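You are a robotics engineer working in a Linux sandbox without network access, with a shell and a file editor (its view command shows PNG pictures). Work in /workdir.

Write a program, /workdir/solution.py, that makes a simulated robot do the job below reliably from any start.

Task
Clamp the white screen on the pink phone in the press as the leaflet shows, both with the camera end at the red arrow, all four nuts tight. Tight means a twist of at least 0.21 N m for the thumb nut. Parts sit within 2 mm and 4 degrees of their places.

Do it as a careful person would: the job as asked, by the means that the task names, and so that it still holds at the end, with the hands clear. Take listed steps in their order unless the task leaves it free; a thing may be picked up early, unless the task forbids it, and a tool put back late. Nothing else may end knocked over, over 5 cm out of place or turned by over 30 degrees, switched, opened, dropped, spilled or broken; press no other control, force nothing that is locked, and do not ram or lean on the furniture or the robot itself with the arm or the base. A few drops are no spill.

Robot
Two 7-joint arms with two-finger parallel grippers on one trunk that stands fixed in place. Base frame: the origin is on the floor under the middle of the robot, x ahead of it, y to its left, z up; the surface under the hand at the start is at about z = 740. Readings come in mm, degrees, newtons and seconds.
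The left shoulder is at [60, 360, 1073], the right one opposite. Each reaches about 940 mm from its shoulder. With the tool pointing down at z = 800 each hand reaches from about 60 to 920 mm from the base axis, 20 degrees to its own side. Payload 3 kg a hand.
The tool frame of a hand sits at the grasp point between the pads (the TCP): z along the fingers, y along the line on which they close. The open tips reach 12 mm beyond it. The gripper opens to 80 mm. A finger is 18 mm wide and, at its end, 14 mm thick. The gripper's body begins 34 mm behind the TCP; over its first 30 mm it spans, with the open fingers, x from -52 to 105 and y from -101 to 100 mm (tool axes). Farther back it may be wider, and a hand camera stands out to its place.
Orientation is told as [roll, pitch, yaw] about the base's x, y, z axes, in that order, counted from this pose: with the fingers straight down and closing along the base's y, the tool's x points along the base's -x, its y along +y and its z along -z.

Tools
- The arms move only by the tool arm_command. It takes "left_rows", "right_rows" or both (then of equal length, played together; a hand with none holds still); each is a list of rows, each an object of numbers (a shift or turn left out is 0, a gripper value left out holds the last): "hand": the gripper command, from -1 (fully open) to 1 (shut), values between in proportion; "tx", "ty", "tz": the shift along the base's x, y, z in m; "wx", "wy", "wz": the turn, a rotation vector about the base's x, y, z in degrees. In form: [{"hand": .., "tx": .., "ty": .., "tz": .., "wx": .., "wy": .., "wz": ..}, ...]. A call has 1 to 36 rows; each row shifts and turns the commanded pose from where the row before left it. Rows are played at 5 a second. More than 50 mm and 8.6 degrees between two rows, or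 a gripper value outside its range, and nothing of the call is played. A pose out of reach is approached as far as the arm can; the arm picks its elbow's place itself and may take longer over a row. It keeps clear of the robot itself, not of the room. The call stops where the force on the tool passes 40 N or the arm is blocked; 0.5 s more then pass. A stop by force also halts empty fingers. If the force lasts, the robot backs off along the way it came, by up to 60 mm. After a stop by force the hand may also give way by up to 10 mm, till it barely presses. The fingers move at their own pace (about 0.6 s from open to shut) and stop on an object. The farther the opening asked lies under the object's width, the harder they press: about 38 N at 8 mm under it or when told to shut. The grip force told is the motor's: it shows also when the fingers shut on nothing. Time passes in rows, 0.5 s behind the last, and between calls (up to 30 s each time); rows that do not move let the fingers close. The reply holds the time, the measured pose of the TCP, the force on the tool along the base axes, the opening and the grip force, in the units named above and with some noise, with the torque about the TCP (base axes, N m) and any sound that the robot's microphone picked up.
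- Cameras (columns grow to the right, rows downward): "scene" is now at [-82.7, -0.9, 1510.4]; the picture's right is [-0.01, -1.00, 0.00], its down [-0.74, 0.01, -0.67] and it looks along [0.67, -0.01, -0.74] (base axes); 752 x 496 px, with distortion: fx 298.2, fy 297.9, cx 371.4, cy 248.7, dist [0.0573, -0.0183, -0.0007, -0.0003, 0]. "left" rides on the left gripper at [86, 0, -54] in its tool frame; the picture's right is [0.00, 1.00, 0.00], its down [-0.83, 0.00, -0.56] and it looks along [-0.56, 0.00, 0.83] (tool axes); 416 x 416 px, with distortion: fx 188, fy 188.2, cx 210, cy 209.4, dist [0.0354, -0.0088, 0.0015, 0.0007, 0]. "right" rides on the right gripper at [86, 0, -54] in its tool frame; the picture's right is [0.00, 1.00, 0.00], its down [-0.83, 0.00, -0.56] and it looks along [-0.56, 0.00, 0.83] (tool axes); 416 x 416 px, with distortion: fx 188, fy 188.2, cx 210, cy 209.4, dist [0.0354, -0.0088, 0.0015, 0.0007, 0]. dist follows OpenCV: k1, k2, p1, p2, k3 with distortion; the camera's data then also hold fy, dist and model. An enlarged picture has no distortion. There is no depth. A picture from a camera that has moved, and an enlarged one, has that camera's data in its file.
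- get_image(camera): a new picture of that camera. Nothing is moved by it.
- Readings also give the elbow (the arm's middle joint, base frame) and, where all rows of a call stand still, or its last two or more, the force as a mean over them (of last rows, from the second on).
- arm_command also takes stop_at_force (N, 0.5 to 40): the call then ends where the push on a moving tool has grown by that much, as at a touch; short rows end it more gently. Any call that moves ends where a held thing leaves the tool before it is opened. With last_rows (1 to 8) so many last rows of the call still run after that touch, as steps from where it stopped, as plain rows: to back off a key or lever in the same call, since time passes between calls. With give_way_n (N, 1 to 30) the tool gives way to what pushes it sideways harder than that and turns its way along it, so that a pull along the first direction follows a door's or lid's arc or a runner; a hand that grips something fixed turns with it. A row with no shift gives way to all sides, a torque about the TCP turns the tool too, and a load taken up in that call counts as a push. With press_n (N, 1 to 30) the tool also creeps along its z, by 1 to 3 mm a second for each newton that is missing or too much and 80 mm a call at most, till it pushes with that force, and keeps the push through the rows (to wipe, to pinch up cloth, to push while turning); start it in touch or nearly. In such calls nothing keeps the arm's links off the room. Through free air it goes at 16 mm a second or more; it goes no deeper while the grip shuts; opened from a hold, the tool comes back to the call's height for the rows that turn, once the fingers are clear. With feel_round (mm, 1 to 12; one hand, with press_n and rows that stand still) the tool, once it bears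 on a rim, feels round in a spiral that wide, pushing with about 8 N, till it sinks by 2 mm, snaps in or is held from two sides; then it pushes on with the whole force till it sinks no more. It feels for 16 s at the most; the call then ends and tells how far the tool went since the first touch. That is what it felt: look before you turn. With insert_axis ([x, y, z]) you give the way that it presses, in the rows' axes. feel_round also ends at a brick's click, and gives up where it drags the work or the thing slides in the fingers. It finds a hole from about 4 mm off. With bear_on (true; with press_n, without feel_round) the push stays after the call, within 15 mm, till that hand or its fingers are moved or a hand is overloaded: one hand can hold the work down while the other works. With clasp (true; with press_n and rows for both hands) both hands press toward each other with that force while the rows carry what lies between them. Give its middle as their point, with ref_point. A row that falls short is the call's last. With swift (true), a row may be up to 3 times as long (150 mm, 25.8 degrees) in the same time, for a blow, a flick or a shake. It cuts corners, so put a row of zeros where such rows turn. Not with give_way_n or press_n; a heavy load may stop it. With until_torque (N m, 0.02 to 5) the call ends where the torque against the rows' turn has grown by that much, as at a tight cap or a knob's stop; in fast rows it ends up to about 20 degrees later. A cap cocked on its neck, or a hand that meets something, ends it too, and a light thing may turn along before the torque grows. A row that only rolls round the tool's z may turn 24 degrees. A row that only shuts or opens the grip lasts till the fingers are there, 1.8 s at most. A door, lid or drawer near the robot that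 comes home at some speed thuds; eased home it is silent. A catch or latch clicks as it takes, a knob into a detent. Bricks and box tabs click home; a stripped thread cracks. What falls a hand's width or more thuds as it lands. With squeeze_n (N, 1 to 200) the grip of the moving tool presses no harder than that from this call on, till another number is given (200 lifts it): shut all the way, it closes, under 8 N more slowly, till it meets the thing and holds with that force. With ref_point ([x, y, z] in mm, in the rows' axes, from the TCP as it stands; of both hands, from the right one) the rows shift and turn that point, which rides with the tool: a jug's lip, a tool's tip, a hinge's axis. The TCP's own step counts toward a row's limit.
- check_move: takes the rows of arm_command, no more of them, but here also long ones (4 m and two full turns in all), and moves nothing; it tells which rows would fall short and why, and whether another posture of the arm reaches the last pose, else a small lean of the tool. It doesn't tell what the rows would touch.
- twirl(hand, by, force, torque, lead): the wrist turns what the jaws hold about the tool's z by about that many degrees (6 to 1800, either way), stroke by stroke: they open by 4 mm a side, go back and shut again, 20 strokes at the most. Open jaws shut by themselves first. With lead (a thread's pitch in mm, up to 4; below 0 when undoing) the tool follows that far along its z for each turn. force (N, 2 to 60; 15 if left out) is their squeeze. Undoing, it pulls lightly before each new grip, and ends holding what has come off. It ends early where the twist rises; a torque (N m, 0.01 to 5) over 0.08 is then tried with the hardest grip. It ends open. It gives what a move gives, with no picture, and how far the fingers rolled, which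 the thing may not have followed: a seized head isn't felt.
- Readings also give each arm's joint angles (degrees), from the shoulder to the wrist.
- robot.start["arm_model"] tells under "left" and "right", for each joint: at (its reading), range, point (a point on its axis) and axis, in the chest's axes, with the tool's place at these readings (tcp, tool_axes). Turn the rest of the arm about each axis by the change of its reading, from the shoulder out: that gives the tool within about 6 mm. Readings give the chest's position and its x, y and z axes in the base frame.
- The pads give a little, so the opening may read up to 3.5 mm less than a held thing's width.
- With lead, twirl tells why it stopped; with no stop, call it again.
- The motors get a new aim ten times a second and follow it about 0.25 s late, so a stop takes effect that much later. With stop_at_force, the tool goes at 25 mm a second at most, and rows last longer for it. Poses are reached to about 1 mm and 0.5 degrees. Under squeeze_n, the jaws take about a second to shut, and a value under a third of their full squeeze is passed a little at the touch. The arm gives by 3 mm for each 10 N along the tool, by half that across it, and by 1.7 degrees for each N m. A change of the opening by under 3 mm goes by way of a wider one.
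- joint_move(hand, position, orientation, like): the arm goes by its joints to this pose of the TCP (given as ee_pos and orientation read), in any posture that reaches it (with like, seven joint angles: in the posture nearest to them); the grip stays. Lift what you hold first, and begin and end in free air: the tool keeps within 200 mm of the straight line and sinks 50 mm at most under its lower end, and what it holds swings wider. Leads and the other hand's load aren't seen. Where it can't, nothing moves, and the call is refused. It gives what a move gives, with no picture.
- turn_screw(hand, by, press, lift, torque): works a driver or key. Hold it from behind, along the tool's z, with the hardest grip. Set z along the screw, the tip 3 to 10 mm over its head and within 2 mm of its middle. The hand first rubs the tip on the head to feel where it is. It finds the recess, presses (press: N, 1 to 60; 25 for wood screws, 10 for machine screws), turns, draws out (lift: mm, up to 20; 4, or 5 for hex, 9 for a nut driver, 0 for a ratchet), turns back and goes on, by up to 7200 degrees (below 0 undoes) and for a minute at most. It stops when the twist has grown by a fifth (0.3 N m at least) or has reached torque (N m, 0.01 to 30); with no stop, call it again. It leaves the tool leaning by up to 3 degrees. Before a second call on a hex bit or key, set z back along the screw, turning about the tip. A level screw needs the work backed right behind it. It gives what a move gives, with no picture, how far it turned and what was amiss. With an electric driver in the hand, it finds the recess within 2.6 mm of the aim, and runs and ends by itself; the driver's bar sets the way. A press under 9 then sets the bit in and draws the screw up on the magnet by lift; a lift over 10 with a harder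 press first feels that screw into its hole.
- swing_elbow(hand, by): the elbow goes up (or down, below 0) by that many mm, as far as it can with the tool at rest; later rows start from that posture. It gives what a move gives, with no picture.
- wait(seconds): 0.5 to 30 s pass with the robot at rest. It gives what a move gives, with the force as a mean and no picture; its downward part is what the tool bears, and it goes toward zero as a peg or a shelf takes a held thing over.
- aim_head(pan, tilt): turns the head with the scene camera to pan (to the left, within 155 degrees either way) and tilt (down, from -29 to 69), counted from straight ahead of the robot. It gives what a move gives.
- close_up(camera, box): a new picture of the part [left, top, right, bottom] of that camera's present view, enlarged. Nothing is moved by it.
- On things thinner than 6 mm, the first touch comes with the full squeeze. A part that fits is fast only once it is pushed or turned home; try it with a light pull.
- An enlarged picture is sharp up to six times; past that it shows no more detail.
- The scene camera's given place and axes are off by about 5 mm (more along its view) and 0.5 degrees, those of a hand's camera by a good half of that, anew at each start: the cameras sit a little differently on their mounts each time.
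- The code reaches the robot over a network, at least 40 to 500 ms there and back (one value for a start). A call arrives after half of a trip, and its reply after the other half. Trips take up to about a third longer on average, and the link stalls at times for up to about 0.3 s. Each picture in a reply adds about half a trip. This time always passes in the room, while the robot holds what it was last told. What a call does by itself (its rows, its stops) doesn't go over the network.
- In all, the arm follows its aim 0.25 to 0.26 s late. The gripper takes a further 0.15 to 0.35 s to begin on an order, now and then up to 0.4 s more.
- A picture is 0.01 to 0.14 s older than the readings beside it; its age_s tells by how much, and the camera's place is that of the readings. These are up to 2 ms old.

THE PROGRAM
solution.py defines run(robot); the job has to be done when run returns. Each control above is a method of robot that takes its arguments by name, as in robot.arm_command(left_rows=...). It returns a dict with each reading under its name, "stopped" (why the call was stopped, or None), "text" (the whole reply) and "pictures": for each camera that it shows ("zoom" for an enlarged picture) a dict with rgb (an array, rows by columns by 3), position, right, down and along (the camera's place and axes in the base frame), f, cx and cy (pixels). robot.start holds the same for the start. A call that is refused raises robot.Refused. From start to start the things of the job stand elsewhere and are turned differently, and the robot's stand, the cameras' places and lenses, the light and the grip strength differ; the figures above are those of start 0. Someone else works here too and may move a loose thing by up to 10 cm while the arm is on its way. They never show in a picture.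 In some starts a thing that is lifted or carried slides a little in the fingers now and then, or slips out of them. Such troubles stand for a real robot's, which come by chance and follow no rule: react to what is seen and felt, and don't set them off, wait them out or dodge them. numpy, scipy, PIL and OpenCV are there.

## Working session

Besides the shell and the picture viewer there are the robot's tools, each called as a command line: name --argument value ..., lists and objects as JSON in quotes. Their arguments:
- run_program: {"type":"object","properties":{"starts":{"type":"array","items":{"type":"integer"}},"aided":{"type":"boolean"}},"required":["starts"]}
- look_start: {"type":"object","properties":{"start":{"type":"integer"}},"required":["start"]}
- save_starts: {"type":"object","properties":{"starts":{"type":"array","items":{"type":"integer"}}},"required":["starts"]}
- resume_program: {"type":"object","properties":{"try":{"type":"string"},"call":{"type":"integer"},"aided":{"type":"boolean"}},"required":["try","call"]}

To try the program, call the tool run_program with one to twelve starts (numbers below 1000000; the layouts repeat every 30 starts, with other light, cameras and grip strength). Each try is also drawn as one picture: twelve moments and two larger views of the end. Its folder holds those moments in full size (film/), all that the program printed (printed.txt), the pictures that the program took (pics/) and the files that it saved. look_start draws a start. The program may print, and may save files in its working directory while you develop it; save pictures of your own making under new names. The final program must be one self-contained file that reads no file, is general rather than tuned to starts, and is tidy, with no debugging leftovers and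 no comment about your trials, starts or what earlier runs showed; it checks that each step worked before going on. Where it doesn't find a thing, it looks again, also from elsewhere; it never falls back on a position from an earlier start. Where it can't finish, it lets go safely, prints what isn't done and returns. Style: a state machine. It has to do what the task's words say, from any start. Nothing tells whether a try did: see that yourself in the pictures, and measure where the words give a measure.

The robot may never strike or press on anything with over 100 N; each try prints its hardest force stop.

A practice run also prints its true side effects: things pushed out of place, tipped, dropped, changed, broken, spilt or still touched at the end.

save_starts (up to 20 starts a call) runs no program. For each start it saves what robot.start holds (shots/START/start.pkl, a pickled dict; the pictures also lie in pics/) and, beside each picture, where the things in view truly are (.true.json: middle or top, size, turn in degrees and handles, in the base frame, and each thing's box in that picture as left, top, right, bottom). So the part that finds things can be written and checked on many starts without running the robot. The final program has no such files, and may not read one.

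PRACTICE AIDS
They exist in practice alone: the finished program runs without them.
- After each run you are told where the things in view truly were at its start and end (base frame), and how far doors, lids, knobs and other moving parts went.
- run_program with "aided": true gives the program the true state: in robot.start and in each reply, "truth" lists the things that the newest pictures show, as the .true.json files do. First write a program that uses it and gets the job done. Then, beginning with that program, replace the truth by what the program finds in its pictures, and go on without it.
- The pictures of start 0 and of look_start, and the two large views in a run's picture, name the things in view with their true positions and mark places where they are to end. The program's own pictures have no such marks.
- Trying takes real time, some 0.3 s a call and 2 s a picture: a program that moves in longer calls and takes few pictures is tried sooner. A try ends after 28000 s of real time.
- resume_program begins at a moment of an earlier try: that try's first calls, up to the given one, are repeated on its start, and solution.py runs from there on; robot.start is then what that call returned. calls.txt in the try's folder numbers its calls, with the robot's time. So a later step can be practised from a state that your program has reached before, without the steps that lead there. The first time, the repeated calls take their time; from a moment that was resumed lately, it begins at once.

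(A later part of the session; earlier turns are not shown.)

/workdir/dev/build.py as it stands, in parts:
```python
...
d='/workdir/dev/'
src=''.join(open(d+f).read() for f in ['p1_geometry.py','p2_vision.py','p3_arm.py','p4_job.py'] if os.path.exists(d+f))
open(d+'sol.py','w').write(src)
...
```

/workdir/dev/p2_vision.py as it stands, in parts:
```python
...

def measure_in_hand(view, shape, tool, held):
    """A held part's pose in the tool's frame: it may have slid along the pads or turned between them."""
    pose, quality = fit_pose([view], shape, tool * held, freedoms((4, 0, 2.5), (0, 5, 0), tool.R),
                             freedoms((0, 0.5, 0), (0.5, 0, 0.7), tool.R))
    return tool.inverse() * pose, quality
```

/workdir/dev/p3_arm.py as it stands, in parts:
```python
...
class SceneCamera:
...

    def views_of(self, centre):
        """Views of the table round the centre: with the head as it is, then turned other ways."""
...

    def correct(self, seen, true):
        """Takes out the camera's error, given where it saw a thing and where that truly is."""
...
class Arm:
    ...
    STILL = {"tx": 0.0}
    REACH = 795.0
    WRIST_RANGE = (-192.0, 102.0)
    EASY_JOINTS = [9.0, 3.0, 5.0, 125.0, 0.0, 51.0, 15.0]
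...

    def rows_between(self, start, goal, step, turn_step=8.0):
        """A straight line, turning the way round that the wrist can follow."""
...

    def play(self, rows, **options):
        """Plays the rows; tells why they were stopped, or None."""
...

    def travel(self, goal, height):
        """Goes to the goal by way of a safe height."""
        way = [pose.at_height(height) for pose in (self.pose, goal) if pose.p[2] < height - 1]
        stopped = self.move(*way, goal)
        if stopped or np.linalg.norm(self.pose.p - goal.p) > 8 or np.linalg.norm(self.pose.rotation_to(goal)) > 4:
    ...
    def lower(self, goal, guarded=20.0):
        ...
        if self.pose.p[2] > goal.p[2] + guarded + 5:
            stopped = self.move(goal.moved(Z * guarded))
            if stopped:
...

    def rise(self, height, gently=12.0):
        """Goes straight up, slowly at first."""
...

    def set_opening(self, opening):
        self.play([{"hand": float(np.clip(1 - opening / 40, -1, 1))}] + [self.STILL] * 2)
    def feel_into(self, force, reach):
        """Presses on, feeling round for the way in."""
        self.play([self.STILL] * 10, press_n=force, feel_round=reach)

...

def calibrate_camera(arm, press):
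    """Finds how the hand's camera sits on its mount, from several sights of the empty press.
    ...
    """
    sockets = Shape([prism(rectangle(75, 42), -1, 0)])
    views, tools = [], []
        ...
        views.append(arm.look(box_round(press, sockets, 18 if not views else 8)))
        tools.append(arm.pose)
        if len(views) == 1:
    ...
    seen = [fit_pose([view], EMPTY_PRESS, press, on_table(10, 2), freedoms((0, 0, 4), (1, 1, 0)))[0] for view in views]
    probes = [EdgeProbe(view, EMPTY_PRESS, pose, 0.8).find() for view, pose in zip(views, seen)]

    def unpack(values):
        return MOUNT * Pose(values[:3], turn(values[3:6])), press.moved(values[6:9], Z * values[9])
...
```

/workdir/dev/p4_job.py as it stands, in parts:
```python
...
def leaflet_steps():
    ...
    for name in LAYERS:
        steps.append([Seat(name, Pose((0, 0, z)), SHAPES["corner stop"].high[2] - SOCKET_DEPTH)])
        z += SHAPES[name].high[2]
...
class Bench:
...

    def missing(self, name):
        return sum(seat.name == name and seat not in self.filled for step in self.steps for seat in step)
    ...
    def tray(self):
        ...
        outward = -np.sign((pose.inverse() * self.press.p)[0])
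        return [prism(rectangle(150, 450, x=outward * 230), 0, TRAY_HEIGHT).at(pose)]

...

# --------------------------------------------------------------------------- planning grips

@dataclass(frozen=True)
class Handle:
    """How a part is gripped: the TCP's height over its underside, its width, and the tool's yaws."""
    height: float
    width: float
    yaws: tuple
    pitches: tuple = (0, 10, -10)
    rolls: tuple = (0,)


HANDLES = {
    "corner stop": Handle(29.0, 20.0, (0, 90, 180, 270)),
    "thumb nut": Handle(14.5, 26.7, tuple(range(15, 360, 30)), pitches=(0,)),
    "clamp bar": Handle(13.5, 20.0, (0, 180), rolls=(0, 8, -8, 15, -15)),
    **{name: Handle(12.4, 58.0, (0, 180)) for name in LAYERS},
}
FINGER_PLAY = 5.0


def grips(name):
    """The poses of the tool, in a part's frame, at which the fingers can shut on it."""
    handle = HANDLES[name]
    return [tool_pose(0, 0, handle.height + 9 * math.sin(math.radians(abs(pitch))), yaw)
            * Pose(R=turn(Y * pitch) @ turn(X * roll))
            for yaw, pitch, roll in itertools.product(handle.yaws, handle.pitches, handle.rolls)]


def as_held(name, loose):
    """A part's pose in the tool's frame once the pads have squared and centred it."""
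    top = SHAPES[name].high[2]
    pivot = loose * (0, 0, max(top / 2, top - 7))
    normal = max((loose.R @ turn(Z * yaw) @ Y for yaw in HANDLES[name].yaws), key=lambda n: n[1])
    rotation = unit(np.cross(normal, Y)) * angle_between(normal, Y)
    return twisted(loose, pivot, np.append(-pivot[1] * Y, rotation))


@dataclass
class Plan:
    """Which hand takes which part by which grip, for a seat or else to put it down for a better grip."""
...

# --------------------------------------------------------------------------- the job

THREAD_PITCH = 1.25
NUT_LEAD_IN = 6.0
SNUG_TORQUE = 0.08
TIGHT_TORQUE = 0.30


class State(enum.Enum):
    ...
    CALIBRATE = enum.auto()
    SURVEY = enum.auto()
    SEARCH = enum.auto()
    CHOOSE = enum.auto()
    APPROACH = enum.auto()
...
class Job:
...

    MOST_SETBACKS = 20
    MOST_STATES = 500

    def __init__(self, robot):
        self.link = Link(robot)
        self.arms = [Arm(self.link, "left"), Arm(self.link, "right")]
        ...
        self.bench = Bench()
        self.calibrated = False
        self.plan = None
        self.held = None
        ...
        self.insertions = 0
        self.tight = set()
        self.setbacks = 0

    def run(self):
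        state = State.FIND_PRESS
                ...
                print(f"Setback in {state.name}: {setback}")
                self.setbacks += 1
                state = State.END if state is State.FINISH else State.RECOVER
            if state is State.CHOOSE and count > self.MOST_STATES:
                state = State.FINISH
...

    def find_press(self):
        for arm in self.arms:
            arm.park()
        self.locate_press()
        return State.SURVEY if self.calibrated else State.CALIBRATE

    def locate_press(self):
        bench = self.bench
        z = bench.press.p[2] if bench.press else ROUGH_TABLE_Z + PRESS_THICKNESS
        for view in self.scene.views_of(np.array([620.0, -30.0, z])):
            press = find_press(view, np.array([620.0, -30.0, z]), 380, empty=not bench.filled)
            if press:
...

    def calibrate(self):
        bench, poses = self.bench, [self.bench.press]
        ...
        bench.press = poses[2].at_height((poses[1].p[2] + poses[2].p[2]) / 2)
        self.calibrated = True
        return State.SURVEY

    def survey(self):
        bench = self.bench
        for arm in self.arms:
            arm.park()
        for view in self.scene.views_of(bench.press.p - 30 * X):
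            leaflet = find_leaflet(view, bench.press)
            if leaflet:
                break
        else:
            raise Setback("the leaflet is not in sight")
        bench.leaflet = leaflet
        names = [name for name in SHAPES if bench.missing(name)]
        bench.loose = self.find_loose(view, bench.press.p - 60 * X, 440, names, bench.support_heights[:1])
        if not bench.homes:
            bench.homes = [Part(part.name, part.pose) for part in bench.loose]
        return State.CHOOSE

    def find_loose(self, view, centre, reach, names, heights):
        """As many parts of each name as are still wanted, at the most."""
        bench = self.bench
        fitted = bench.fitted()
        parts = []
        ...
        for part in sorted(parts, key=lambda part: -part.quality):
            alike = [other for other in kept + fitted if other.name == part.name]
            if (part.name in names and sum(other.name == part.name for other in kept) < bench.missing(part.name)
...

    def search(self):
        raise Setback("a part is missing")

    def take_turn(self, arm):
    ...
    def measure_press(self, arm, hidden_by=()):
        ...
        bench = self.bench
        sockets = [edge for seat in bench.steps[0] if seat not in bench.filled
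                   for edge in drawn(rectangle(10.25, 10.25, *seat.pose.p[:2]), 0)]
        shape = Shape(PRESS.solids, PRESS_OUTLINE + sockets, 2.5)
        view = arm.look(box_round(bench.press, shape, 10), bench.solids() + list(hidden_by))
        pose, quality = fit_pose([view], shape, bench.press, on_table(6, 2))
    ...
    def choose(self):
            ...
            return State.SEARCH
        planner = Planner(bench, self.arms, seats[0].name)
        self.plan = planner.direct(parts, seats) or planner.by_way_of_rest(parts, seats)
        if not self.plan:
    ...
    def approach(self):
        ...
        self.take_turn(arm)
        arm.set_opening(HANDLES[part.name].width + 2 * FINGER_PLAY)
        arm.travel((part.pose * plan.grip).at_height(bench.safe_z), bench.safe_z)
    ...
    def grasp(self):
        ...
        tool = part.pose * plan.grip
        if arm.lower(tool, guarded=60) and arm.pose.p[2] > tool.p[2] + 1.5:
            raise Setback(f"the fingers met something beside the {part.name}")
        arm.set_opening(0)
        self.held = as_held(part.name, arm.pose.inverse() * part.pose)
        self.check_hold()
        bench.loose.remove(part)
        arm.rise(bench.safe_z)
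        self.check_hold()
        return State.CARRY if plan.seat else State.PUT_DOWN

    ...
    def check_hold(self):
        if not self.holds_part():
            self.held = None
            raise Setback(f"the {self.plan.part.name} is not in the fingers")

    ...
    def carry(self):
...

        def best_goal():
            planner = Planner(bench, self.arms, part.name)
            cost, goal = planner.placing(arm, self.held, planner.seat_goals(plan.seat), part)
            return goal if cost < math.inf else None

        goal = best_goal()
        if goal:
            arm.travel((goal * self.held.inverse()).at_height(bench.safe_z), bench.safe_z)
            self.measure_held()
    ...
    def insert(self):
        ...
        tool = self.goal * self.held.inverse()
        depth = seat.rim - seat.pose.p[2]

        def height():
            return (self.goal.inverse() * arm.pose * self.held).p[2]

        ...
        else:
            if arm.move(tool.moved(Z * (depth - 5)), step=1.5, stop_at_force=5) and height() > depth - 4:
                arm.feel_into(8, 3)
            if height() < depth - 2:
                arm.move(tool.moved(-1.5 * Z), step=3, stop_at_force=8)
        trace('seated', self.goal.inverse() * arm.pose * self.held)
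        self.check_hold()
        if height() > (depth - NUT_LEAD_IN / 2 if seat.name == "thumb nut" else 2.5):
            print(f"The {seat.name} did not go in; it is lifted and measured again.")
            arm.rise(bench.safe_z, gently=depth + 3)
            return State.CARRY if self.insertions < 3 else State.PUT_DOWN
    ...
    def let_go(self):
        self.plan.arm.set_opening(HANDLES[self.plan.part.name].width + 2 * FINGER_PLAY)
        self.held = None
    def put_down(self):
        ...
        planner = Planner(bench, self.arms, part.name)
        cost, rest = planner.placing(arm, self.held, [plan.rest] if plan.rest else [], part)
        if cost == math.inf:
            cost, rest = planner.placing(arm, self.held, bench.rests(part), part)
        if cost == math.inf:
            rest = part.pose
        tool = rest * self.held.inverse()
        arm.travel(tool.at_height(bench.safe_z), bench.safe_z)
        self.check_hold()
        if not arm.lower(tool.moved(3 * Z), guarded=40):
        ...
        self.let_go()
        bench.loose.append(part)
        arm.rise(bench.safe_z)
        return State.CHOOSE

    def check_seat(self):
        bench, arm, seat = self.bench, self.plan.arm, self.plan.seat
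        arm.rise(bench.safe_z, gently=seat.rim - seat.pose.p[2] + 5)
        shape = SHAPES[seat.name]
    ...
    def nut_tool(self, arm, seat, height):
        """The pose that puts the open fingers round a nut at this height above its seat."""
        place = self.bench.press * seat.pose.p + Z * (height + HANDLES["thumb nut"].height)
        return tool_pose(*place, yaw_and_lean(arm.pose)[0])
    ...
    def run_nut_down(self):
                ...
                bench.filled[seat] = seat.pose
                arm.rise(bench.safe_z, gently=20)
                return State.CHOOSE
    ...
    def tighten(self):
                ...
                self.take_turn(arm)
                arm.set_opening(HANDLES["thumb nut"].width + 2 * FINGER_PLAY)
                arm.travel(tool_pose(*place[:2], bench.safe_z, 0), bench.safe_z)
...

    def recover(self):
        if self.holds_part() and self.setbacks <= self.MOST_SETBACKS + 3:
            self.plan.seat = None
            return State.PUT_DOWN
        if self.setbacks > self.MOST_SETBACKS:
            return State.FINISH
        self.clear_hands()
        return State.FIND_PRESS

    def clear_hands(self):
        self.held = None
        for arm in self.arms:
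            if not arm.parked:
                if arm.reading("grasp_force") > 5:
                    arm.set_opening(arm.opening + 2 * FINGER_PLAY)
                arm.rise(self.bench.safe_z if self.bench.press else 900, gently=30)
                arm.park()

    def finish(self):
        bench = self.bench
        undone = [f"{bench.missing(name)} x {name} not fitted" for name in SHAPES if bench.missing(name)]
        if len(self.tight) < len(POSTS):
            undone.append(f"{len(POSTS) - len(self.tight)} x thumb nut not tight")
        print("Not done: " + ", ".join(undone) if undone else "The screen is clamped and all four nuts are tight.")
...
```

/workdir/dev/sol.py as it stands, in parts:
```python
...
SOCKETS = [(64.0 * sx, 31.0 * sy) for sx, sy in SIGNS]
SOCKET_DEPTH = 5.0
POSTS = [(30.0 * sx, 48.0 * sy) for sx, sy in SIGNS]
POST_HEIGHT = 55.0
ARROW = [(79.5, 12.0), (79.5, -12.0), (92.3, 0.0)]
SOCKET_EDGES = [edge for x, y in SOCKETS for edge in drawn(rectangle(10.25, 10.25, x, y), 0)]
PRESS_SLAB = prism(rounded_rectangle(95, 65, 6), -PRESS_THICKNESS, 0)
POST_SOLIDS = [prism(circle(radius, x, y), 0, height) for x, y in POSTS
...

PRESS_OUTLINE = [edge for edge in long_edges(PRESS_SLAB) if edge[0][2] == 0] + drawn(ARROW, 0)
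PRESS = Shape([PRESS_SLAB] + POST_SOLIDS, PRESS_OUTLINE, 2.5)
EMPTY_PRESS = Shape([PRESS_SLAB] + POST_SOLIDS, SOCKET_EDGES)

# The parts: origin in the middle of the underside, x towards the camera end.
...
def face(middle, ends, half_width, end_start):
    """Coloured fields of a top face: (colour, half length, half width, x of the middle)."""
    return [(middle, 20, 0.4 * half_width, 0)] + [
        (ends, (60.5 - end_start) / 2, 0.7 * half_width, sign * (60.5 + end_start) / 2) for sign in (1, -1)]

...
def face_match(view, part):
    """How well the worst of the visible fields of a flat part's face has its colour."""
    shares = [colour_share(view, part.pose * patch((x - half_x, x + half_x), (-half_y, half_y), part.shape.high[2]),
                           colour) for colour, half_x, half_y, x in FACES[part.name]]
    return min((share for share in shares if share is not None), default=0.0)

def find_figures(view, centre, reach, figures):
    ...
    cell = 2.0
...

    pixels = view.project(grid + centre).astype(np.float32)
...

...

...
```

View /workdir/pics/m.png

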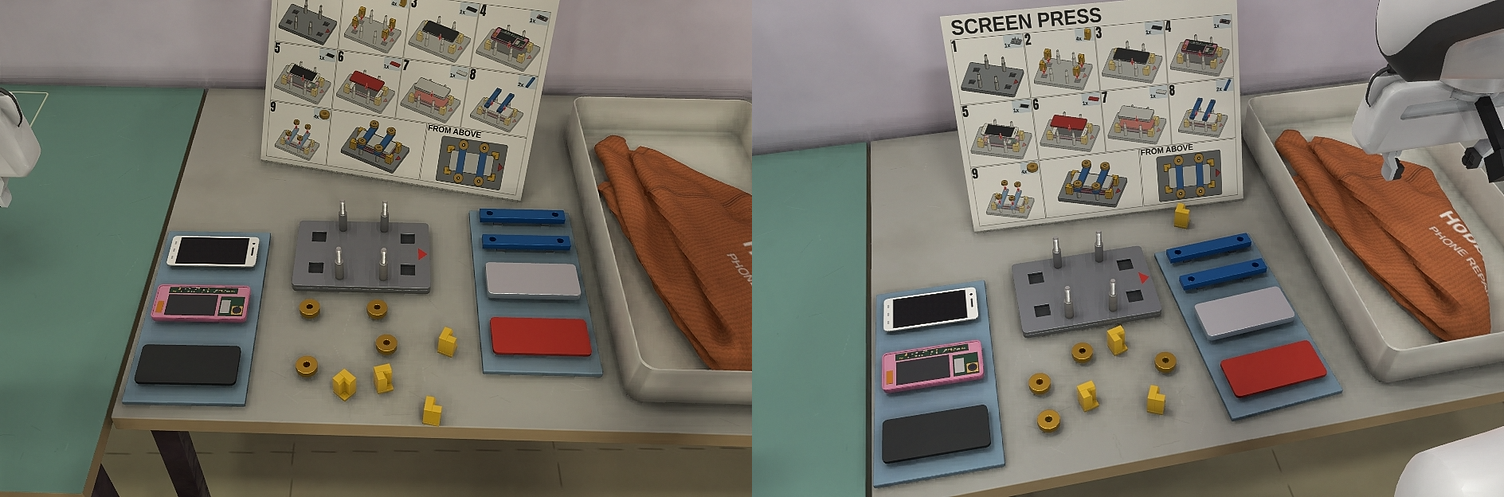

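```bash
cd /workdir/dev; cp -r /workdir/dev /workdir/dev_bak1; python3 - <<'EOF'
import re
def sub(f,a,b,n=1):
    s=open(f).read(); assert s.count(a)>=1,(f,a); 
    if n==1: assert s.count(a)==1,(f,a,s.count(a))
    open(f,'w').write(s.replace(a,b))
# fields with y offset
sub('p1_geometry.py','''    """Coloured fields of a top face: (colour, half length, half width, x of the middle)."""
    return [(middle, 20, 0.4 * half_width, 0)] + [
        (ends, (60.5 - end_start) / 2, 0.7 * half_width, sign * (60.5 + end_start) / 2) for sign in (1, -1)]''',
'''    """Coloured fields of a top face: (colour, half length, half width, x and y of the middle)."""
    return [(middle, 20, 0.4 * half_width, 0, 0)] + [
        (ends, (60.5 - end_start) / 2, 0.7 * half_width, sign * (60.5 + end_start) / 2, 0) for sign in (1, -1)]''')
sub('p2_vision.py','''    shares = [colour_share(view, part.pose * patch((x - half_x, x + half_x), (-half_y, half_y), part.shape.high[2]),
                           colour) for colour, half_x, half_y, x in FACES[part.name]]''',
'''    top = part.shape.high[2]
    shares = [colour_share(view, part.pose * patch((x - half_x, x + half_x), (y - half_y, y + half_y), top), colour)
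              for colour, half_x, half_y, x, y in FACES[part.name]]''')
sub('p2_vision.py','''cues = [mean_over(masks[colour], half_x, half_y, x, 0) for colour, half_x, half_y, x in fields]''',
'''cues = [mean_over(masks[colour], *field) for colour, *field in fields]''')
sub('p2_vision.py','''def find_figures(view, centre, reach, figures):
    """The likeliest poses, near the centre and at its height, of each figure (rectangles, fields)."""''',
'''def find_figures(view, plane, reach, figures, yaws=range(-90, 90, 3)):
    """The likeliest poses of each figure (rectangles, fields) in a plane, near that plane's origin."""''')
sub('p2_vision.py','view.project(grid + centre)','view.project(plane * grid)')
sub('p2_vision.py','for yaw in np.arange(-90, 90, 3.0):','for yaw in yaws:')
sub('p2_vision.py','Pose.level(*centre, yaw) * Pose((axis[i], axis[j], 0))) for i, j in peaks]','plane * Pose.level(0, 0, 0, yaw) * Pose((axis[i], axis[j], 0)))\n                      for i, j in peaks]')
sub('p2_vision.py','find_figures(view, centre + 6 * Z, reach, figures)','find_figures(view, Pose(centre + 6 * Z), reach, figures)')
s=open('p2_vision.py').read()
a=s.index('def find_press('); b=s.index('def find_leaflet(')
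s=s[:a]+'''def find_press(view, centre, reach, empty_sockets):
    """The pose of the press, known by its sockets or the stops in them and by its red arrow, or None."""
    if empty_sockets:
        height = 0.0
        figure = ([(95, 65, 0, 0)] + [(10.25, 10.25, x, y) for x, y in empty_sockets],
                  [("yellow", 7, 7, x, y) for x, y in SOCKETS if (x, y) not in empty_sockets])
    else:
        height = STOP_TOP
        figure = ([], [("yellow", 7, 7, x * 1.03, y * 1.06) for x, y in SOCKETS])
    shape = press_shape(empty_sockets)
    yaws = range(0, 360 if 0 < len(empty_sockets) < len(SOCKETS) else 180, 3)
    fits = []
    for _, pose in find_figures(view, Pose(centre + height * Z), reach, [figure], yaws)[0]:
        for turned in (pose, pose * HALF_TURN):
            turned, quality = fit_pose([view], shape, turned.at_height(centre[2]), on_table(8, 4))
            if quality > 0.4 and (colour_share(view, turned * patch((83, 87), (-3, 3), 0), "red") or 0) > 0.4:
                fits.append((quality, turned))
    return max(fits, key=lambda fit: fit[0], default=(0, None))[1]


'''+s[b:]
open('p2_vision.py','w').write(s)
sub('p1_geometry.py','''SOCKET_EDGES = [edge for x, y in SOCKETS for edge in drawn(rectangle(10.25, 10.25, x, y), 0)]
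''','')
sub('p1_geometry.py','''SOCKET_DEPTH = 5.0
''','''SOCKET_DEPTH = 5.0
STOP_TOP = 26.0
''')
sub('p1_geometry.py','''PRESS_OUTLINE = [edge for edge in long_edges(PRESS_SLAB) if edge[0][2] == 0] + drawn(ARROW, 0)
PRESS = Shape([PRESS_SLAB] + POST_SOLIDS, PRESS_OUTLINE, 2.5)
EMPTY_PRESS = Shape([PRESS_SLAB] + POST_SOLIDS, SOCKET_EDGES)
''','''def press_shape(empty_sockets, outline=True):
    edges = [edge for x, y in empty_sockets for edge in drawn(rectangle(10.25, 10.25, x, y), 0)]
    if outline:
        edges += [edge for edge in long_edges(PRESS_SLAB) if edge[0][2] == 0] + drawn(ARROW, 0)
    return Shape([PRESS_SLAB] + POST_SOLIDS, edges)

''')
EOF
python3 build.py; python3 - <<'EOF'
import geo,sol,time,tv
from sol import *
from tv import ps
S=geo.load('015_start0')
c=np.array([680,-60,753.3])
for i in (32,33,37,39,40):
    t0=time.time(); p=find_press(View(S[i]['pic']),c,150,[]); print(i,p and ps(p),round(time.time()-t0,1))
for s in range(10):
    v=View(geo.load(f'007_start{s}')[1]); t0=time.time(); p=find_press(v,np.array([620,-30,754.]),380,SOCKETS); print(s,p and ps(p),round(time.time()-t0,1))
EOF
```

```text
32 [714.  -18.4 753.3] yaw -90.1 tilt 0.0 1.6
33 [713.9 -18.4 753.3] yaw -90.4 tilt 0.0 1.5
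37 [714.8 -15.4 753.3] yaw -90.6 tilt 0.0 1.1
39 None 1.0
40 [712.6 -13.4 753.3] yaw -90.5 tilt 0.0 1.0
0 [713.5 -17.7 754. ] yaw -90.2 tilt 0.0 2.7
1 [676.4  30.4 754. ] yaw -90.6 tilt 0.0 5.8
2 [723.3 -14.2 754. ] yaw -89.7 tilt 0.0 5.2
3 [672.3  31.9 754. ] yaw -90.0 tilt 0.0 6.1
4 [622.7  36.8 754. ] yaw -89.6 tilt 0.0 6.1
5 [ 616.2 -122.4  754. ] yaw -90.2 tilt 0.0 6.2
6 [668.4 -80.8 754. ] yaw -90.0 tilt 0.0 5.6
7 [666.8 -81.5 754. ] yaw -90.3 tilt 0.0 5.5
8 [712.4 -65.6 754. ] yaw -90.0 tilt 0.0 2.8
9 [618.2 -15.7 754. ] yaw -89.8 tilt 0.0 5.2
```

```bash
cd /workdir/dev; cat > ed.py <<'EOF'
def sub(f,a,b,n=1):
    s=open(f).read(); assert s.count(a)>=1,(f,a)
    if n==1: assert s.count(a)==1,(f,a,s.count(a))
    open(f,'w').write(s.replace(a,b))
def between(f,start,end,new):
    s=open(f).read(); assert s.count(start)==1,(f,start,s.count(start)); a=s.index(start); b=s.index(end,a+1) if end else len(s)
    open(f,'w').write(s[:a]+new+s[b:])
EOF
python3 - <<'EOF'
from ed import *
f='p3_arm.py'
between(f,'    def views_of(self, centre):','    def correct(','''    def views_of(self, points):
        """Views of these points: with the head as it is, then turned other ways."""
        for aim in self.AIMS:
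            if aim:
                self.link.call("aim_head", pan=aim[0], tilt=aim[1])
                self.lens = View(self.link.call("get_image", camera="scene")["pictures"]["scene"])
            view = View(self.link.close_up("scene", self.lens, points))
            view.pose = view.pose * self.correction
            yield view

''')
between(f,'    def rows_between(','    def play(','''    def rows_between(self, start, goal, step):
        """A straight line that begins and ends gently, turning the way round that the wrist can follow."""
        yaws = [self.bearing(tool) + self.side * self.wrist_angle(tool) for tool in (start, goal)]
        leans = [yaw_and_lean(tool)[1] for tool in (start, goal)]
        angle = abs(yaws[1] - yaws[0]) + np.linalg.norm(leans[1] - leans[0])
        count = max(1, math.ceil(np.linalg.norm(goal.p - start.p) / step), math.ceil(angle / self.TURN_STEP))
        paces = np.ones(count) if count < 3 else np.array([0, 1, 2, *[3] * (count - 2), 2, 1][1:])
        way = [tool_pose(*(start.p + s * (goal.p - start.p)), yaws[0] + s * (yaws[1] - yaws[0]),
                         leans[0] + s * (leans[1] - leans[0])) for s in [0, *np.cumsum(paces) / paces.sum()]]
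        return [dict(zip(("tx", "ty", "tz", "wx", "wy", "wz"),
                         map(float, (*(b.p - a.p) / 1000, *a.rotation_to(b)))))
                for a, b in zip(way, way[1:])]

''')
sub(f,'np.array([0, 1, 2, *[3] * (count - 2), 2, 1][1:])','np.array([1, 2, *[3] * (count - 2), 2, 1])')
sub(f,'''    REACH = 795.0
''','''    TURN_STEP = 8.0
    REACH = 795.0
''')
sub(f,'''    def travel(self, goal, height):
        """Goes to the goal by way of a safe height."""
        way = [pose.at_height(height) for pose in (self.pose, goal) if pose.p[2] < height - 1]
        stopped = self.move(*way, goal)''','''    def travel(self, goal, height, step=40.0):
        """Goes to the goal by way of a safe height."""
        way = [pose.at_height(height) for pose in (self.pose, goal) if pose.p[2] < height - 3]
        stopped = self.move(*way, goal, step=step)''')
sub(f,'''            stopped = self.move(goal.moved(Z * guarded))''','''            stopped = self.move(goal.moved(Z * guarded), step=20.0)''')
between(f,'    def rise(','    def set_opening(','''    def rise(self, height, step=15.0):
        """Goes straight up."""
        if self.pose.p[2] < height - 1:
            stopped = self.move(self.pose.at_height(height), step=step)
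            if stopped:
                raise Setback(f"the {self.name} hand was stopped on its way up ({stopped})")

''')
sub(f,'''        """Presses on, feeling round for the way in."""
        self.play([self.STILL] * 10, press_n=force, feel_round=reach)''','''        """Presses down, feeling round for the way in."""
        self.play([self.STILL] * 10, press_n=force, feel_round=reach, insert_axis=[0, 0, -1])''')
between(f,'    sockets = Shape([prism(rectangle(75, 42), -1, 0)])','    def unpack(values):','''    shape = press_shape(SOCKETS, outline=False)
    views, tools = [], []
    for yaw, pitch, height, offset in CALIBRATION_SIGHTS:
        facing = Pose.level(*press.p, yaw * arm.side)
        tool = arm.within_reach(facing * tool_pose(offset, 0, height, 0, Y * pitch))
        arm.travel(tool, press.p[2] + 115)
        views.append(arm.look(press * patch((-75, 75), (-42, 42), 0, 3) * 1.0 if False else
                              press * (np.array([(x, y, 0) for x, y in rectangle(75, 42)]) * 1.0), margin=8 if views else 18))
        tools.append(arm.pose)
        if len(views) == 1:
            press, _ = fit_pose(views, shape, press, on_table(18, 4))
    seen = [fit_pose([view], shape, press, on_table(10, 2), freedoms((0, 0, 4), (1, 1, 0)))[0] for view in views]
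    probes = [EdgeProbe(view, shape, pose, 0.8).find() for view, pose in zip(views, seen)]

''')
between(f,'        views.append(arm.look(press * patch((-75','        tools.append(arm.pose)','''        views.append(arm.look(square_round(press, 75, 42, margin=8 if views else 18)))
''')
sub(f,'EdgeProbe(view, EMPTY_PRESS, pose, 0.8)','EdgeProbe(view, shape, pose, 0.8)')
sub(f,'''def calibrate_camera(''','''def square_round(pose, half_x, half_y, margin=0.0):
    return pose * np.array([(x, y, 0) for x, y in rectangle(half_x + margin, half_y + margin)])


# Yaw, pitch, height and forward offset of the tool over the press.
CALIBRATION_SIGHTS = ((0, 0, 115, 44), (0, 22, 105, 0), (-60, -14, 125, 0), (-140, 0, 115, 44))


def calibrate_camera(''')
sub(f,'''    def rows_between(''','''    def within_reach(self, tool):
        """The pose, drawn towards the shoulder if it is too far out."""
        shortfall = max(0.0, self.stretch(tool) - self.REACH + 15)
        return tool.moved(shortfall * unit(np.append(self.shoulder - tool.p[:2], 0)))

    def rows_between(''')
EOF
python3 - <<'EOF'
import sys; sys.path.insert(0,'/workdir/dev_bak1')
import importlib.util
src=''.join(open('/workdir/dev_bak1/'+f).read() for f in ['p1_geometry.py','p2_vision.py','p3_arm.py'])
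exec(src)
for yaw, lean, height in ((0, 0, 115), (0, 22, 105), (-60, -14, 125), (-140, 0, 115)):
    camera = tool_pose(0, 0, 0, yaw, turn(Z * yaw) @ Y * lean)
    sight = (camera * MOUNT).p + camera.R @ unit(np.array([-0.25, 0, 1.0])) * 10
    ray = sight - (camera * MOUNT).p
    spot = (camera * MOUNT).p + ray * (-height - (camera * MOUNT).p[2]) / ray[2]
    print(yaw,lean,(turn(-Z*yaw)@-spot).round())
EOF
```

```text
0 0 [ 44.   0. 115.]
0 22 [ 86.   0. 105.]
-60 -14 [ 13.   0. 125.]
-140 0 [ 44.   0. 115.]
```

```bash
cd /workdir/dev; python3 - <<'EOF'
from ed import *
sub('p3_arm.py','((0, 0, 115, 44), (0, 22, 105, 0), (-60, -14, 125, 0), (-140, 0, 115, 44))','((0, 0, 115, 44), (0, 22, 105, 86), (-60, -14, 125, 13), (-140, 0, 115, 44))')
f='p4_job.py'
sub(f,'SHAPES["corner stop"].high[2] - SOCKET_DEPTH)])','STOP_TOP)])')
sub(f,'''    def missing(self, name):''','''    def empty_sockets(self):
        return [socket for socket, seat in zip(SOCKETS, self.steps[0]) if seat not in self.filled]

    def missing(self, name):''')
sub(f,'x=outward * 230)','x=outward * 240)')
between(f,'# --------------------------------------------------------------------------- planning grips','# --------------------------------------------------------------------------- the job','''# --------------------------------------------------------------------------- planning grips

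@dataclass(frozen=True)
class Handle:
    """How a part is gripped.

    The pads close on its width, along one of the given directions in its own frame. The bite is how far
    the fingertips reach past its top; the first is the surest.
    """
    width: float
    directions: tuple
    bites: tuple
    pitches: tuple = (0, 10, -10, 20, -20)
    rolls: tuple = (0,)


HANDLES = {
    "corner stop": Handle(20.0, (0, 90, 180, 270), (14.0,), (0, 10, -10, 20, -20, 30, -30), (0, 10, -10)),
    "thumb nut": Handle(26.7, tuple(range(15, 360, 30)), (11.5,), (0, 10, -10, 20, -20, 30, -30)),
    "clamp bar": Handle(20.0, (90, 270), (9.5, 7.0), rolls=(0, 8, -8, 15, -15)),
    **{name: Handle(58.0, (90, 270), (10.5, 7.5, 4.6, 2.6)) for name in LAYERS},
}
FINGER_PLAY = 5.0


def wide_opening(name):
    return HANDLES[name].width + 2 * FINGER_PLAY


def grips(name, pose):
    """The poses of the tool at which the fingers can shut on a part, each with what speaks against it."""
    handle, shape = HANDLES[name], SHAPES[name]
    upright_axis = np.abs(pose.R[2]).argmax()
    top = pose * shape.middle + Z * (shape.high - shape.low)[upright_axis] / 2
    for direction, pitch, roll, bite in itertools.product(handle.directions, handle.pitches, handle.rolls,
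                                                          handle.bites):
        across = pose * Pose.level(0, 0, 0, direction)
        least_bite = bite - abs(across.R[2, 0]) * handle.width / 2
        if abs(across.R[2, 0]) < 0.5 and least_bite > 2:
            tool = tool_pose(*top, across.yaw - 90) * Pose(R=turn(Y * pitch) @ turn(X * roll))
            yield (handle.bites[0] - least_bite) / 2 + abs(roll) / 20, tool * Pose(Z * (bite - FINGER_TIP))


def as_held(name, loose):
    """A part's pose in the tool's frame once the pads have squared and centred it."""
    normal = max((loose.R @ turn(Z * direction) @ X for direction in HANDLES[name].directions), key=lambda n: n[1])
    squared = unit(normal * (1, 1, 0))
    if name in LAYERS:
        rotation = Z * (90 - math.degrees(math.atan2(squared[1], squared[0])))
    else:
        rotation = unit(np.cross(normal, Y)) * angle_between(normal, Y)
    top = SHAPES[name].high[2]
    pivot = loose * (0, 0, max(top / 2, top - 7))
    return twisted(loose, pivot, np.append(-pivot[1] * Y, rotation))


def overhang(name, held):
    """How far the fingertips stand out under a part that is held so."""
    tips = np.vstack([finger.corners for finger in fingers(round(HANDLES[name].width))])
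    return max(0.0, 0.3 - (held.inverse() * tips)[:, 2].min()) if name not in SMALL_PARTS else 0.0


def tool_for(name, held, goal):
    """The tool's pose that brings a held part as near to the goal as the fingertips allow."""
    return (goal * held.inverse()).moved(Z * overhang(name, held))


@dataclass
class Plan:
    """Which hand takes which part by which grip, for a seat or else to put it down for a better grip."""
    cost: float
    arm: Arm
    part: Part
    grip: Pose
    seat: Seat = None
    rest: Pose = None


class Planner:
    """Weighs the ways of moving one kind of part by reach and by the room round the gripper."""

    LEAST_ROOM = 1.5

    def __init__(self, bench, arms, name, failures=()):
        self.bench, self.arms, self.name, self.failures = bench, arms, name, failures
        self.floors = bench.floors()
        self.walls = functools.cache(bench.walls)
        self.rooms = {}

    def room(self, tool, part):
        key = (part, *tool.p.round(1), *tool.R.round(2).flat)
        if key not in self.rooms:
            hand = gripper_at(tool, wide_opening(self.name))
            near = Solid(np.vstack([solid.corners for solid in hand]))

            def gap(solids):
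                solids = [solid for solid in solids if near.clearance(solid) < 12]
                return min((mine.clearance(solid) for mine in hand for solid in solids), default=12.0)

            self.rooms[key] = gap(self.walls(part)) if gap(self.floors) > -0.5 else -1.0
        return self.rooms[key]

    def arm_cost(self, arm, tool):
        """What speaks against this pose for the arm, whatever stands round it."""
        if not arm.reaches(tool):
            return math.inf
        failed = sum(other is arm and tool.gap_to(pose) < 15 and np.linalg.norm(tool.rotation_to(pose)) < 8
                     for other, pose in self.failures)
        return (angle_between(tool.R[:, 2], -Z) / 10 + ((arm.wrist_angle(tool) + 45) / 130) ** 4 + 2 * failed
                + max(0.0, arm.stretch(tool) - 745) / 20 + max(0.0, -arm.side * tool.p[1] - 120) / 50)

    def room_cost(self, tool, part):
        room = self.room(tool, part)
        return max(0.0, 9 - room) / 2 if room >= self.LEAST_ROOM else math.inf

    def pose_cost(self, arm, tool, part=None):
        return self.arm_cost(arm, tool) + self.room_cost(tool, part)

    def placing(self, arm, held, goals, part, limit=math.inf):
        """The cheapest of the goals for a part that is held so: its cost and the goal, or None."""
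        tools = [tool_for(self.name, held, goal) for goal in goals]
        best = (limit, None)
        for cost, i in sorted((self.arm_cost(arm, tool), i) for i, tool in enumerate(tools)):
            if cost < best[0] and cost + self.room_cost(tools[i], part) < best[0]:
                best = (cost + self.room_cost(tools[i], part), goals[i])
        return best

    def seat_goals(self, seat):
        return [self.bench.press * seat.pose * likeness for likeness in likenesses(self.name)]

    def transfer(self, part, start, goals):
        """The cheapest way to take a part from one pose to any of the goals."""
        options = [(doubt + self.arm_cost(arm, tool) + 0.7 * arm.parked, arm, tool)
                   for doubt, tool in grips(self.name, start) for arm in self.arms]
        best = Plan(math.inf, None, part, None)
        for cost, arm, tool in sorted(options, key=lambda option: option[0]):
            if cost < best.cost and cost + self.room_cost(tool, part) < best.cost:
                cost += self.room_cost(tool, part)
                held = as_held(self.name, tool.inverse() * start)
                onward, goal = self.placing(arm, held, goals, part, best.cost - cost)
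                if goal:
                    best = Plan(cost + onward, arm, part, start.inverse() * tool, rest=goal)
        return best

    def direct(self, parts, seats):
        """The first move of the cheapest way of sharing the parts out to the seats, or None."""
        plans = [[dataclasses.replace(self.transfer(part, part.pose, self.seat_goals(seat)), seat=seat, rest=None)
                  for seat in seats] for part in parts]
        costs = np.minimum([[plan.cost for plan in row] for row in plans], 100.0)
        best = min((plans[i][j] for i, j in zip(*linear_sum_assignment(costs))), key=lambda plan: plan.cost)
        return best if best.cost < math.inf else None

    def by_way_of_rest(self, parts, seats):
        """A move that puts a part down where another grip or the other hand can take it on, or None."""
        goals = [goal for seat in seats for goal in self.seat_goals(seat)]
        plans = []
        for part in parts:
            for rest in self.bench.rests(part):
                plan = self.transfer(part, part.pose, [rest])
                if plan.cost < math.inf:
                    plan.cost += self.transfer(part, rest, goals).cost
                    plans.append(plan)
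        return min((plan for plan in plans if plan.cost < math.inf), key=lambda plan: plan.cost, default=None)


''')
s=open(f).read()
s=s.replace('HANDLES[part.name].width + 2 * FINGER_PLAY','wide_opening(part.name)').replace('HANDLES[self.plan.part.name].width + 2 * FINGER_PLAY','wide_opening(self.plan.part.name)').replace('HANDLES["thumb nut"].width + 2 * FINGER_PLAY','wide_opening("thumb nut")').replace('HANDLES["thumb nut"].height','NUT_GRIP_HEIGHT')
open(f,'w').write(s)
sub(f,'NUT_LEAD_IN = 6.0\n','NUT_LEAD_IN = 6.0\nNUT_GRIP_HEIGHT = 14.5\nCARRY_STEP = 25.0\n')
sub(f,'''        self.tight = set()
''','''        self.tight = set()
        self.failures = []
        self.ghosts = []
''')
sub(f,'''    SEARCH = enum.auto()
''','''    LOOK_NEARBY = enum.auto()
    SEARCH = enum.auto()
''')
between(f,'    def find_press(self):','    def calibrate(self):','''    def find_press(self):
        for arm in self.arms:
            arm.park()
        ahead = Pose((620, -30, ROUGH_TABLE_Z + PRESS_THICKNESS))
        for view in self.scene.views_of(square_round(ahead, 280, 340)):
            self.bench.press = find_press(view, ahead.p, 380, SOCKETS)
            if self.bench.press:
                return State.CALIBRATE
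        raise Setback("the press is not in sight")

''')
sub(f,'''        self.calibrated = True
        return State.SURVEY
''','''        return State.FIND_LEAFLET

    def find_leaflet(self):
        bench = self.bench
        for arm in self.arms:
            arm.park()
        for view in self.scene.views_of(bench.press.p + np.array([(80, 360, 0), (80, -360, 0), (330, 0, 270)])):
            bench.leaflet = find_leaflet(view, bench.press)
            if bench.leaflet:
                return State.SURVEY
        raise Setback("the leaflet is not in sight")
''')
sub(f,'''        self.calibrated = False
''','')
sub(f,'''    SURVEY = enum.auto()
''','''    FIND_LEAFLET = enum.auto()
    SURVEY = enum.auto()
''')
between(f,'    def survey(self):','    def find_loose(','''    def survey(self):
        """Finds the press and the loose parts with the scene camera."""
        bench = self.bench
        for arm in self.arms:
            arm.park()
        for view in self.scene.views_of(square_round(Pose(bench.press.p - 75 * X), 250, 345)):
            press = find_press(view, bench.press.p, 200, bench.empty_sockets())
            if press:
                break
        else:
            raise Setback("the press is not in sight")
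        if press.gap_to(bench.press) > 6 or abs(wrap(press.yaw - bench.press.yaw)) > 3:
            bench.press = press
        names = [name for name in SHAPES if bench.missing(name)]
        heights = bench.support_heights if bench.homes else bench.support_heights[:1]
        bench.loose = self.find_loose(view, bench.press.p - 60 * X, 440, names, heights)
        if not bench.homes:
            bench.homes = [Part(part.name, part.pose) for part in bench.loose]
        return State.CHOOSE

''')
sub(f,'''            alike = [other for other in kept + fitted if other.name == part.name]''','''            alike = [other for other in kept + fitted + self.ghosts if other.name == part.name]''')
sub(f,'''    def search(self):
        raise Setback("a part is missing")
''','''    def look_nearby(self):
        """Looks for the part that was being moved round the place where it was last known."""
        part = self.plan.part
        if part in self.bench.loose:
            self.bench.loose.remove(part)
        if self.look_for(part.name, part.middle):
            return State.CHOOSE
        self.ghosts.append(Part(part.name, part.pose))
        return State.SURVEY

    def search(self):
        """Looks for a missing part with the hands' cameras, over the press and all round it."""
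        bench = self.bench
        name = bench.open_seats()[0].name
        for x, y in ((0, 0), (-170, 0), (-160, 200), (0, 200), (-160, -200), (0, -200), (-290, 90), (-290, -90)):
            if self.look_for(name, bench.press.p + (x, y, 0)):
                return State.CHOOSE
        self.ghosts.clear()
        raise Setback(f"no {name} is in sight")

    def look_for(self, name, place):
        """Looks at a place from two sides; tells whether a part of this name has turned up there."""
        bench = self.bench
        planner = Planner(bench, self.arms, name)
        sights = [(planner.pose_cost(arm, tool) + arm.parked + tool.gap_to(Pose(place)) / 30, arm, tool)
                  for arm, yaw, back in itertools.product(self.arms, range(0, 360, 30), (0, 60))
                  for tool in [arm.within_reach(tool_pose(place[0] - back, place[1], bench.table_z + 165, yaw))]]
        sights.sort(key=lambda sight: sight[0])
        _, arm, first = sights[0]
        second = next(tool for _, other, tool in sights
                      if other is arm and np.linalg.norm(first.rotation_to(tool)) > 75)
        self.take_turn(arm)
        arm.set_opening(80)
        views = []
        for tool in (first, second):
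            arm.travel(tool, tool.p[2])
            views.append(arm.look(square_round(Pose(place, tool.R).at_height(bench.table_z), 135, 150), bench.solids()))
        trace(f'look_for {name} {place.round()}')
        known = [part for part in bench.loose + bench.fitted()]
        found = locate_part(views, name, place, bench.support_heights, bench.press.p[2], known, bench.may_hold_parts)
        if found:
            trace('found ' + name, found.pose, found.quality)
            bench.loose.append(found)
        return found is not None
''')
between(f,'''        sockets = [edge for seat in bench.steps[0]''','''        view = arm.look(box_round(bench.press, shape, 10)''','''        shape = press_shape(bench.empty_sockets())
''')
sub(f,'''        planner = Planner(bench, self.arms, seats[0].name)
''','''        planner = Planner(bench, self.arms, seats[0].name, self.failures)
''')
sub(f,'''        if arm.lower(tool, guarded=60) and arm.pose.p[2] > tool.p[2] + 1.5:
''','''        if arm.lower(tool, guarded=60) and arm.pose.p[2] > tool.p[2] + 1.5:
            self.failures.append((arm, tool))
''')
sub(f,'''        bench.loose.remove(part)
        arm.rise(bench.safe_z)
        self.check_hold()
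''','''        bench.loose.remove(part)
        arm.rise(bench.safe_z, step=10)
        self.check_hold()
''')
sub(f,'''        if not self.holds_part():
            self.held = None
            raise''','''        if not self.holds_part():
            raise''')
between(f,'''        def best_goal():''','''        goal = best_goal()
        if goal:''','''        def best_goal():
            planner = Planner(bench, self.arms, part.name)
            return planner.placing(arm, self.held, planner.seat_goals(plan.seat), part)[1]

''')
sub(f,'''            arm.travel((goal * self.held.inverse()).at_height(bench.safe_z), bench.safe_z)''','''            arm.travel((goal * self.held.inverse()).at_height(bench.safe_z), bench.safe_z, CARRY_STEP)''')
sub(f,'''        depth = seat.rim - seat.pose.p[2]

''','''        depth = seat.rim - seat.pose.p[2]
        spare = overhang(seat.name, self.held)

''')
sub(f,'''            if arm.move(tool.moved(Z * (depth - 5)), step=1.5, stop_at_force=5) and height() > depth - 4:
                arm.feel_into(8, 3)
            if height() < depth - 2:
                arm.move(tool.moved(-1.5 * Z), step=3, stop_at_force=8)''','''            entered = max(depth - 5, spare)
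            if arm.move(tool.moved(Z * entered), step=1.5, stop_at_force=5) and height() > entered + 1.5:
                arm.feel_into(8, 3)
            if height() < entered + 3:
                arm.move(tool.moved(Z * (spare - 1)), step=3, stop_at_force=6)''')
sub(f,'''if seat.name == "thumb nut" else 2.5):''','''if seat.name == "thumb nut" else spare + 2.5):''')
sub(f,'arm.rise(bench.safe_z, gently=depth + 3)','arm.rise(bench.safe_z, step=6)')
sub(f,'''        cost, rest = planner.placing(arm, self.held, [plan.rest] if plan.rest else [], part)
        if cost == math.inf:
            cost, rest = planner.placing(arm, self.held, bench.rests(part), part)
        if cost == math.inf:
            rest = part.pose
''','''        rest = (planner.placing(arm, self.held, [plan.rest] if plan.rest else [], part)[1]
                or planner.placing(arm, self.held, bench.rests(part), part)[1] or part.pose)
''')
sub(f,'''        arm.travel(tool.at_height(bench.safe_z), bench.safe_z)
        self.check_hold()''','''        arm.travel(tool.at_height(bench.safe_z), bench.safe_z, CARRY_STEP)
        self.check_hold()''')
sub(f,'''        bench.loose.append(part)
        arm.rise(bench.safe_z)
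        return State.CHOOSE''','''        bench.loose.append(part)
        arm.rise(bench.safe_z)
        return State.CHOOSE if plan.rest else State.SURVEY''')
sub(f,'arm.rise(bench.safe_z, gently=seat.rim - seat.pose.p[2] + 5)','arm.rise(bench.safe_z, step=10)')
sub(f,'arm.rise(bench.safe_z, gently=20)','arm.rise(bench.safe_z)',2)
between(f,'    def recover(self):','    def finish(self):','''    def recover(self):
        bench = self.bench
        if self.holds_part() and self.setbacks <= self.MOST_SETBACKS + 3:
            self.plan.seat = self.plan.rest = None
            return State.PUT_DOWN
        if self.setbacks > self.MOST_SETBACKS:
            return State.FINISH
        if self.held is not None:
            self.plan.part.pose = self.plan.arm.pose * self.held
        self.clear_hands()
        if not bench.leaflet:
            return State.FIND_PRESS
        return State.LOOK_NEARBY if self.failed_in in self.HANDLING else State.SURVEY

    def clear_hands(self):
        self.held = None
        for arm in self.arms:
            if not arm.parked:
                if arm.reading("grasp_force") > 5:
                    arm.set_opening(arm.opening + 2 * FINGER_PLAY)
                arm.rise(self.bench.safe_z if self.bench.press else 900, step=10)

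''')
sub(f,'''        self.clear_hands()
        return State.END''','''        self.clear_hands()
        for arm in self.arms:
            arm.park()
        return State.END''')
sub(f,'''                self.setbacks += 1
''','''                self.setbacks += 1
                self.failed_in = state
''')
sub(f,'''        self.setbacks = 0
''','''        self.setbacks = 0
        self.failed_in = None
''')
sub(f,'''    MOST_STATES = 500
''','''    MOST_STATES = 500
    HANDLING = (State.APPROACH, State.GRASP, State.CARRY, State.INSERT, State.PUT_DOWN, State.CHECK_SEAT,
                State.RUN_NUT_DOWN)
''')
sub(f,'MOST_SETBACKS = 20','MOST_SETBACKS = 5')
f='p2_vision.py'
sub(f,'''def measure_in_hand(''','''def locate_part(views, name, place, heights, press_z, known, wanted):
    """A part of this name, other than the known ones, from two close views of a place; or None."""
    shape = SHAPES[name]
    guesses = []
    for view in views:
        for z in [*heights, press_z + 12, press_z + 28]:
            if name in SMALL_PARTS:
                small = [part for part in known if part.name in SMALL_PARTS]
                guesses += [part.pose for part in find_small_parts(view, z, wanted, small, True) if part.name == name]
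            else:
                figure = ([(62, shape.high[1], 0, 0)], FACES[name])
                plane = Pose((place[0], place[1], z + shape.high[2]))
                guesses += [pose * Pose(-Z * shape.high[2]) for _, pose in find_figures(view, plane, 190, [figure])[0][:2]]
    if name in ("phone", "screen"):
        guesses += [pose * HALF_TURN for pose in guesses]
    parts = []
    for pose in guesses:
        part = Part(name, *refine_pose(views, shape, pose, freedoms((8, 8, 8), (8, 8, 8)), (8, 5, 3, 1.5, 0.8, 0.5)))
        if (part.quality > 0.55 and all(part.gap_to(other) > 15 for other in known if other.name == name)
                and (name in SMALL_PARTS or max(face_match(view, part) for view in views) > 0.5)):
            parts.append(part)
    return max(parts, key=lambda part: part.quality, default=None)


def measure_in_hand(''')
sub(f,'''    pose, quality = fit_pose([view], shape, tool * held, freedoms((4, 0, 2.5), (0, 5, 0), tool.R),
                             freedoms((0, 0.5, 0), (0.5, 0, 0.7), tool.R))
    return tool.inverse() * pose, quality''','''    fine = freedoms((0, 0.5, 0), (0.5, 0, 0.7), tool.R)
    fits = [fit_pose([view], shape, (tool * held).moved(-Z * drop), freedoms((slide, 0, depth), (0, pitch, 0), tool.R), fine)
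            for drop, slide, depth, pitch in ((0, 4, 2.5, 5), (5, 6, 6, 15))]
    pose, quality = fits[fits[1][1] > fits[0][1] + 0.03]
    return tool.inverse() * pose, quality''')
EOF
python3 build.py; sed -i 's/b.press=Pose.level(x,y,754,-90)/b.press=Pose.level(x,y,754,-90)/' t_plan.py; time python3 t_plan.py "range(10)"
```

```text
0 33 stop r0.7|stop r0.0|stop l0.7|stop l0.6|pad l2.5|phon l2.0|scre l1.3|pad l3.7|plat r4.7 L10|bar r2.9 L10|bar r4.4 L13|nut r1.8|nut r2.0|nut r2.9|nut r4.4
1 29 stop l0.7|stop l0.0|stop r0.7|stop r0.3|pad l2.6|phon l1.4|scre l0.7|pad l2.0|plat r4.0 L10|bar r2.9 L10|bar r5.3 L18|nut r1.8|nut r1.8|nut l3.0|nut r6.3 L10
2 28 stop l0.7|stop l0.8|stop r1.2|stop r1.8 L10|pad l3.4|phon l2.2|scre l1.5|pad r2.8|plat r1.7|bar r2.3|bar r2.5|nut r1.8|nut r1.8|nut r3.4|nut l5.2 L10
3 18 stop r0.7|stop l0.8|stop l1.5|stop r5.1 L14|pad l2.6|phon l1.4|scre l0.7|pad l1.8|plat l3.7|bar r3.5 L10|bar r3.0 L10|nut r1.8|nut r1.8|nut r2.2|nut l2.5
4 19 stop r1.0|stop r0.8|stop l1.8|stop l1.6 L10|pad l1.9|phon l1.4|scre l0.7|pad l1.1|plat l0.8|bar l3.4|bar r3.4 L10|nut r1.8|nut r1.8|nut r2.1|nut r2.8
5 22 stop l0.7|stop l1.1|stop r3.3 L10|stop r4.2 L10|pad r1.9|phon r1.4|scre r0.7|pad r1.6|plat r1.2|bar r1.2|bar r1.3|nut r1.8|nut r1.8|nut r1.8|nut r4.9
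6 19 stop r0.7|stop l0.7|stop l0.6|stop l4.5|pad l2.3|phon l1.8|scre l1.0|pad r2.6|plat r1.5|bar r1.5|bar r1.5|nut r1.8|nut r1.8|nut l2.8|nut r4.2
7 16 stop l0.7|stop r1.2|stop r0.0|stop l2.2 L10|pad l2.2|phon l1.7|scre l0.9|pad r2.3|plat r1.3|bar r1.3|bar r2.5 L8|nut r1.8|nut r1.8|nut r1.8|nut r1.8
8 18 stop r0.7|stop r1.0|stop r2.0|stop l2.1|pad r3.2|phon r1.9|scre l3.0|pad r2.5|plat r1.4|bar r1.5|bar r3.7 L15|nut r1.8|nut r1.8|nut r1.9|nut r6.4
9 15 stop r0.7|stop r0.0|stop l0.7|stop l0.7|pad l1.9|phon l1.4|scre l0.7|pad l3.0|plat r3.8 L10|bar r1.7|bar r2.3|nut r1.8|nut r1.8|nut r1.8|nut r1.9
real	5m46.173s
user	6m11.092s
sys	0m5.896s
```

```bash
cd /workdir/dev; python3 build.py dbg.py; cat > s.sh <<'EOF'
#!/bin/bash
# summary of a run folder
grep -E '^(#|Setback|Not|The|setb|Trace|  File|[A-Za-z]*Error)|twirl' /workdir/runs/$1/printed.txt | grep -v '^# loose' | cut -c1-${2:-170}
EOF
chmod +x s.sh
```

```text
(no output)
```

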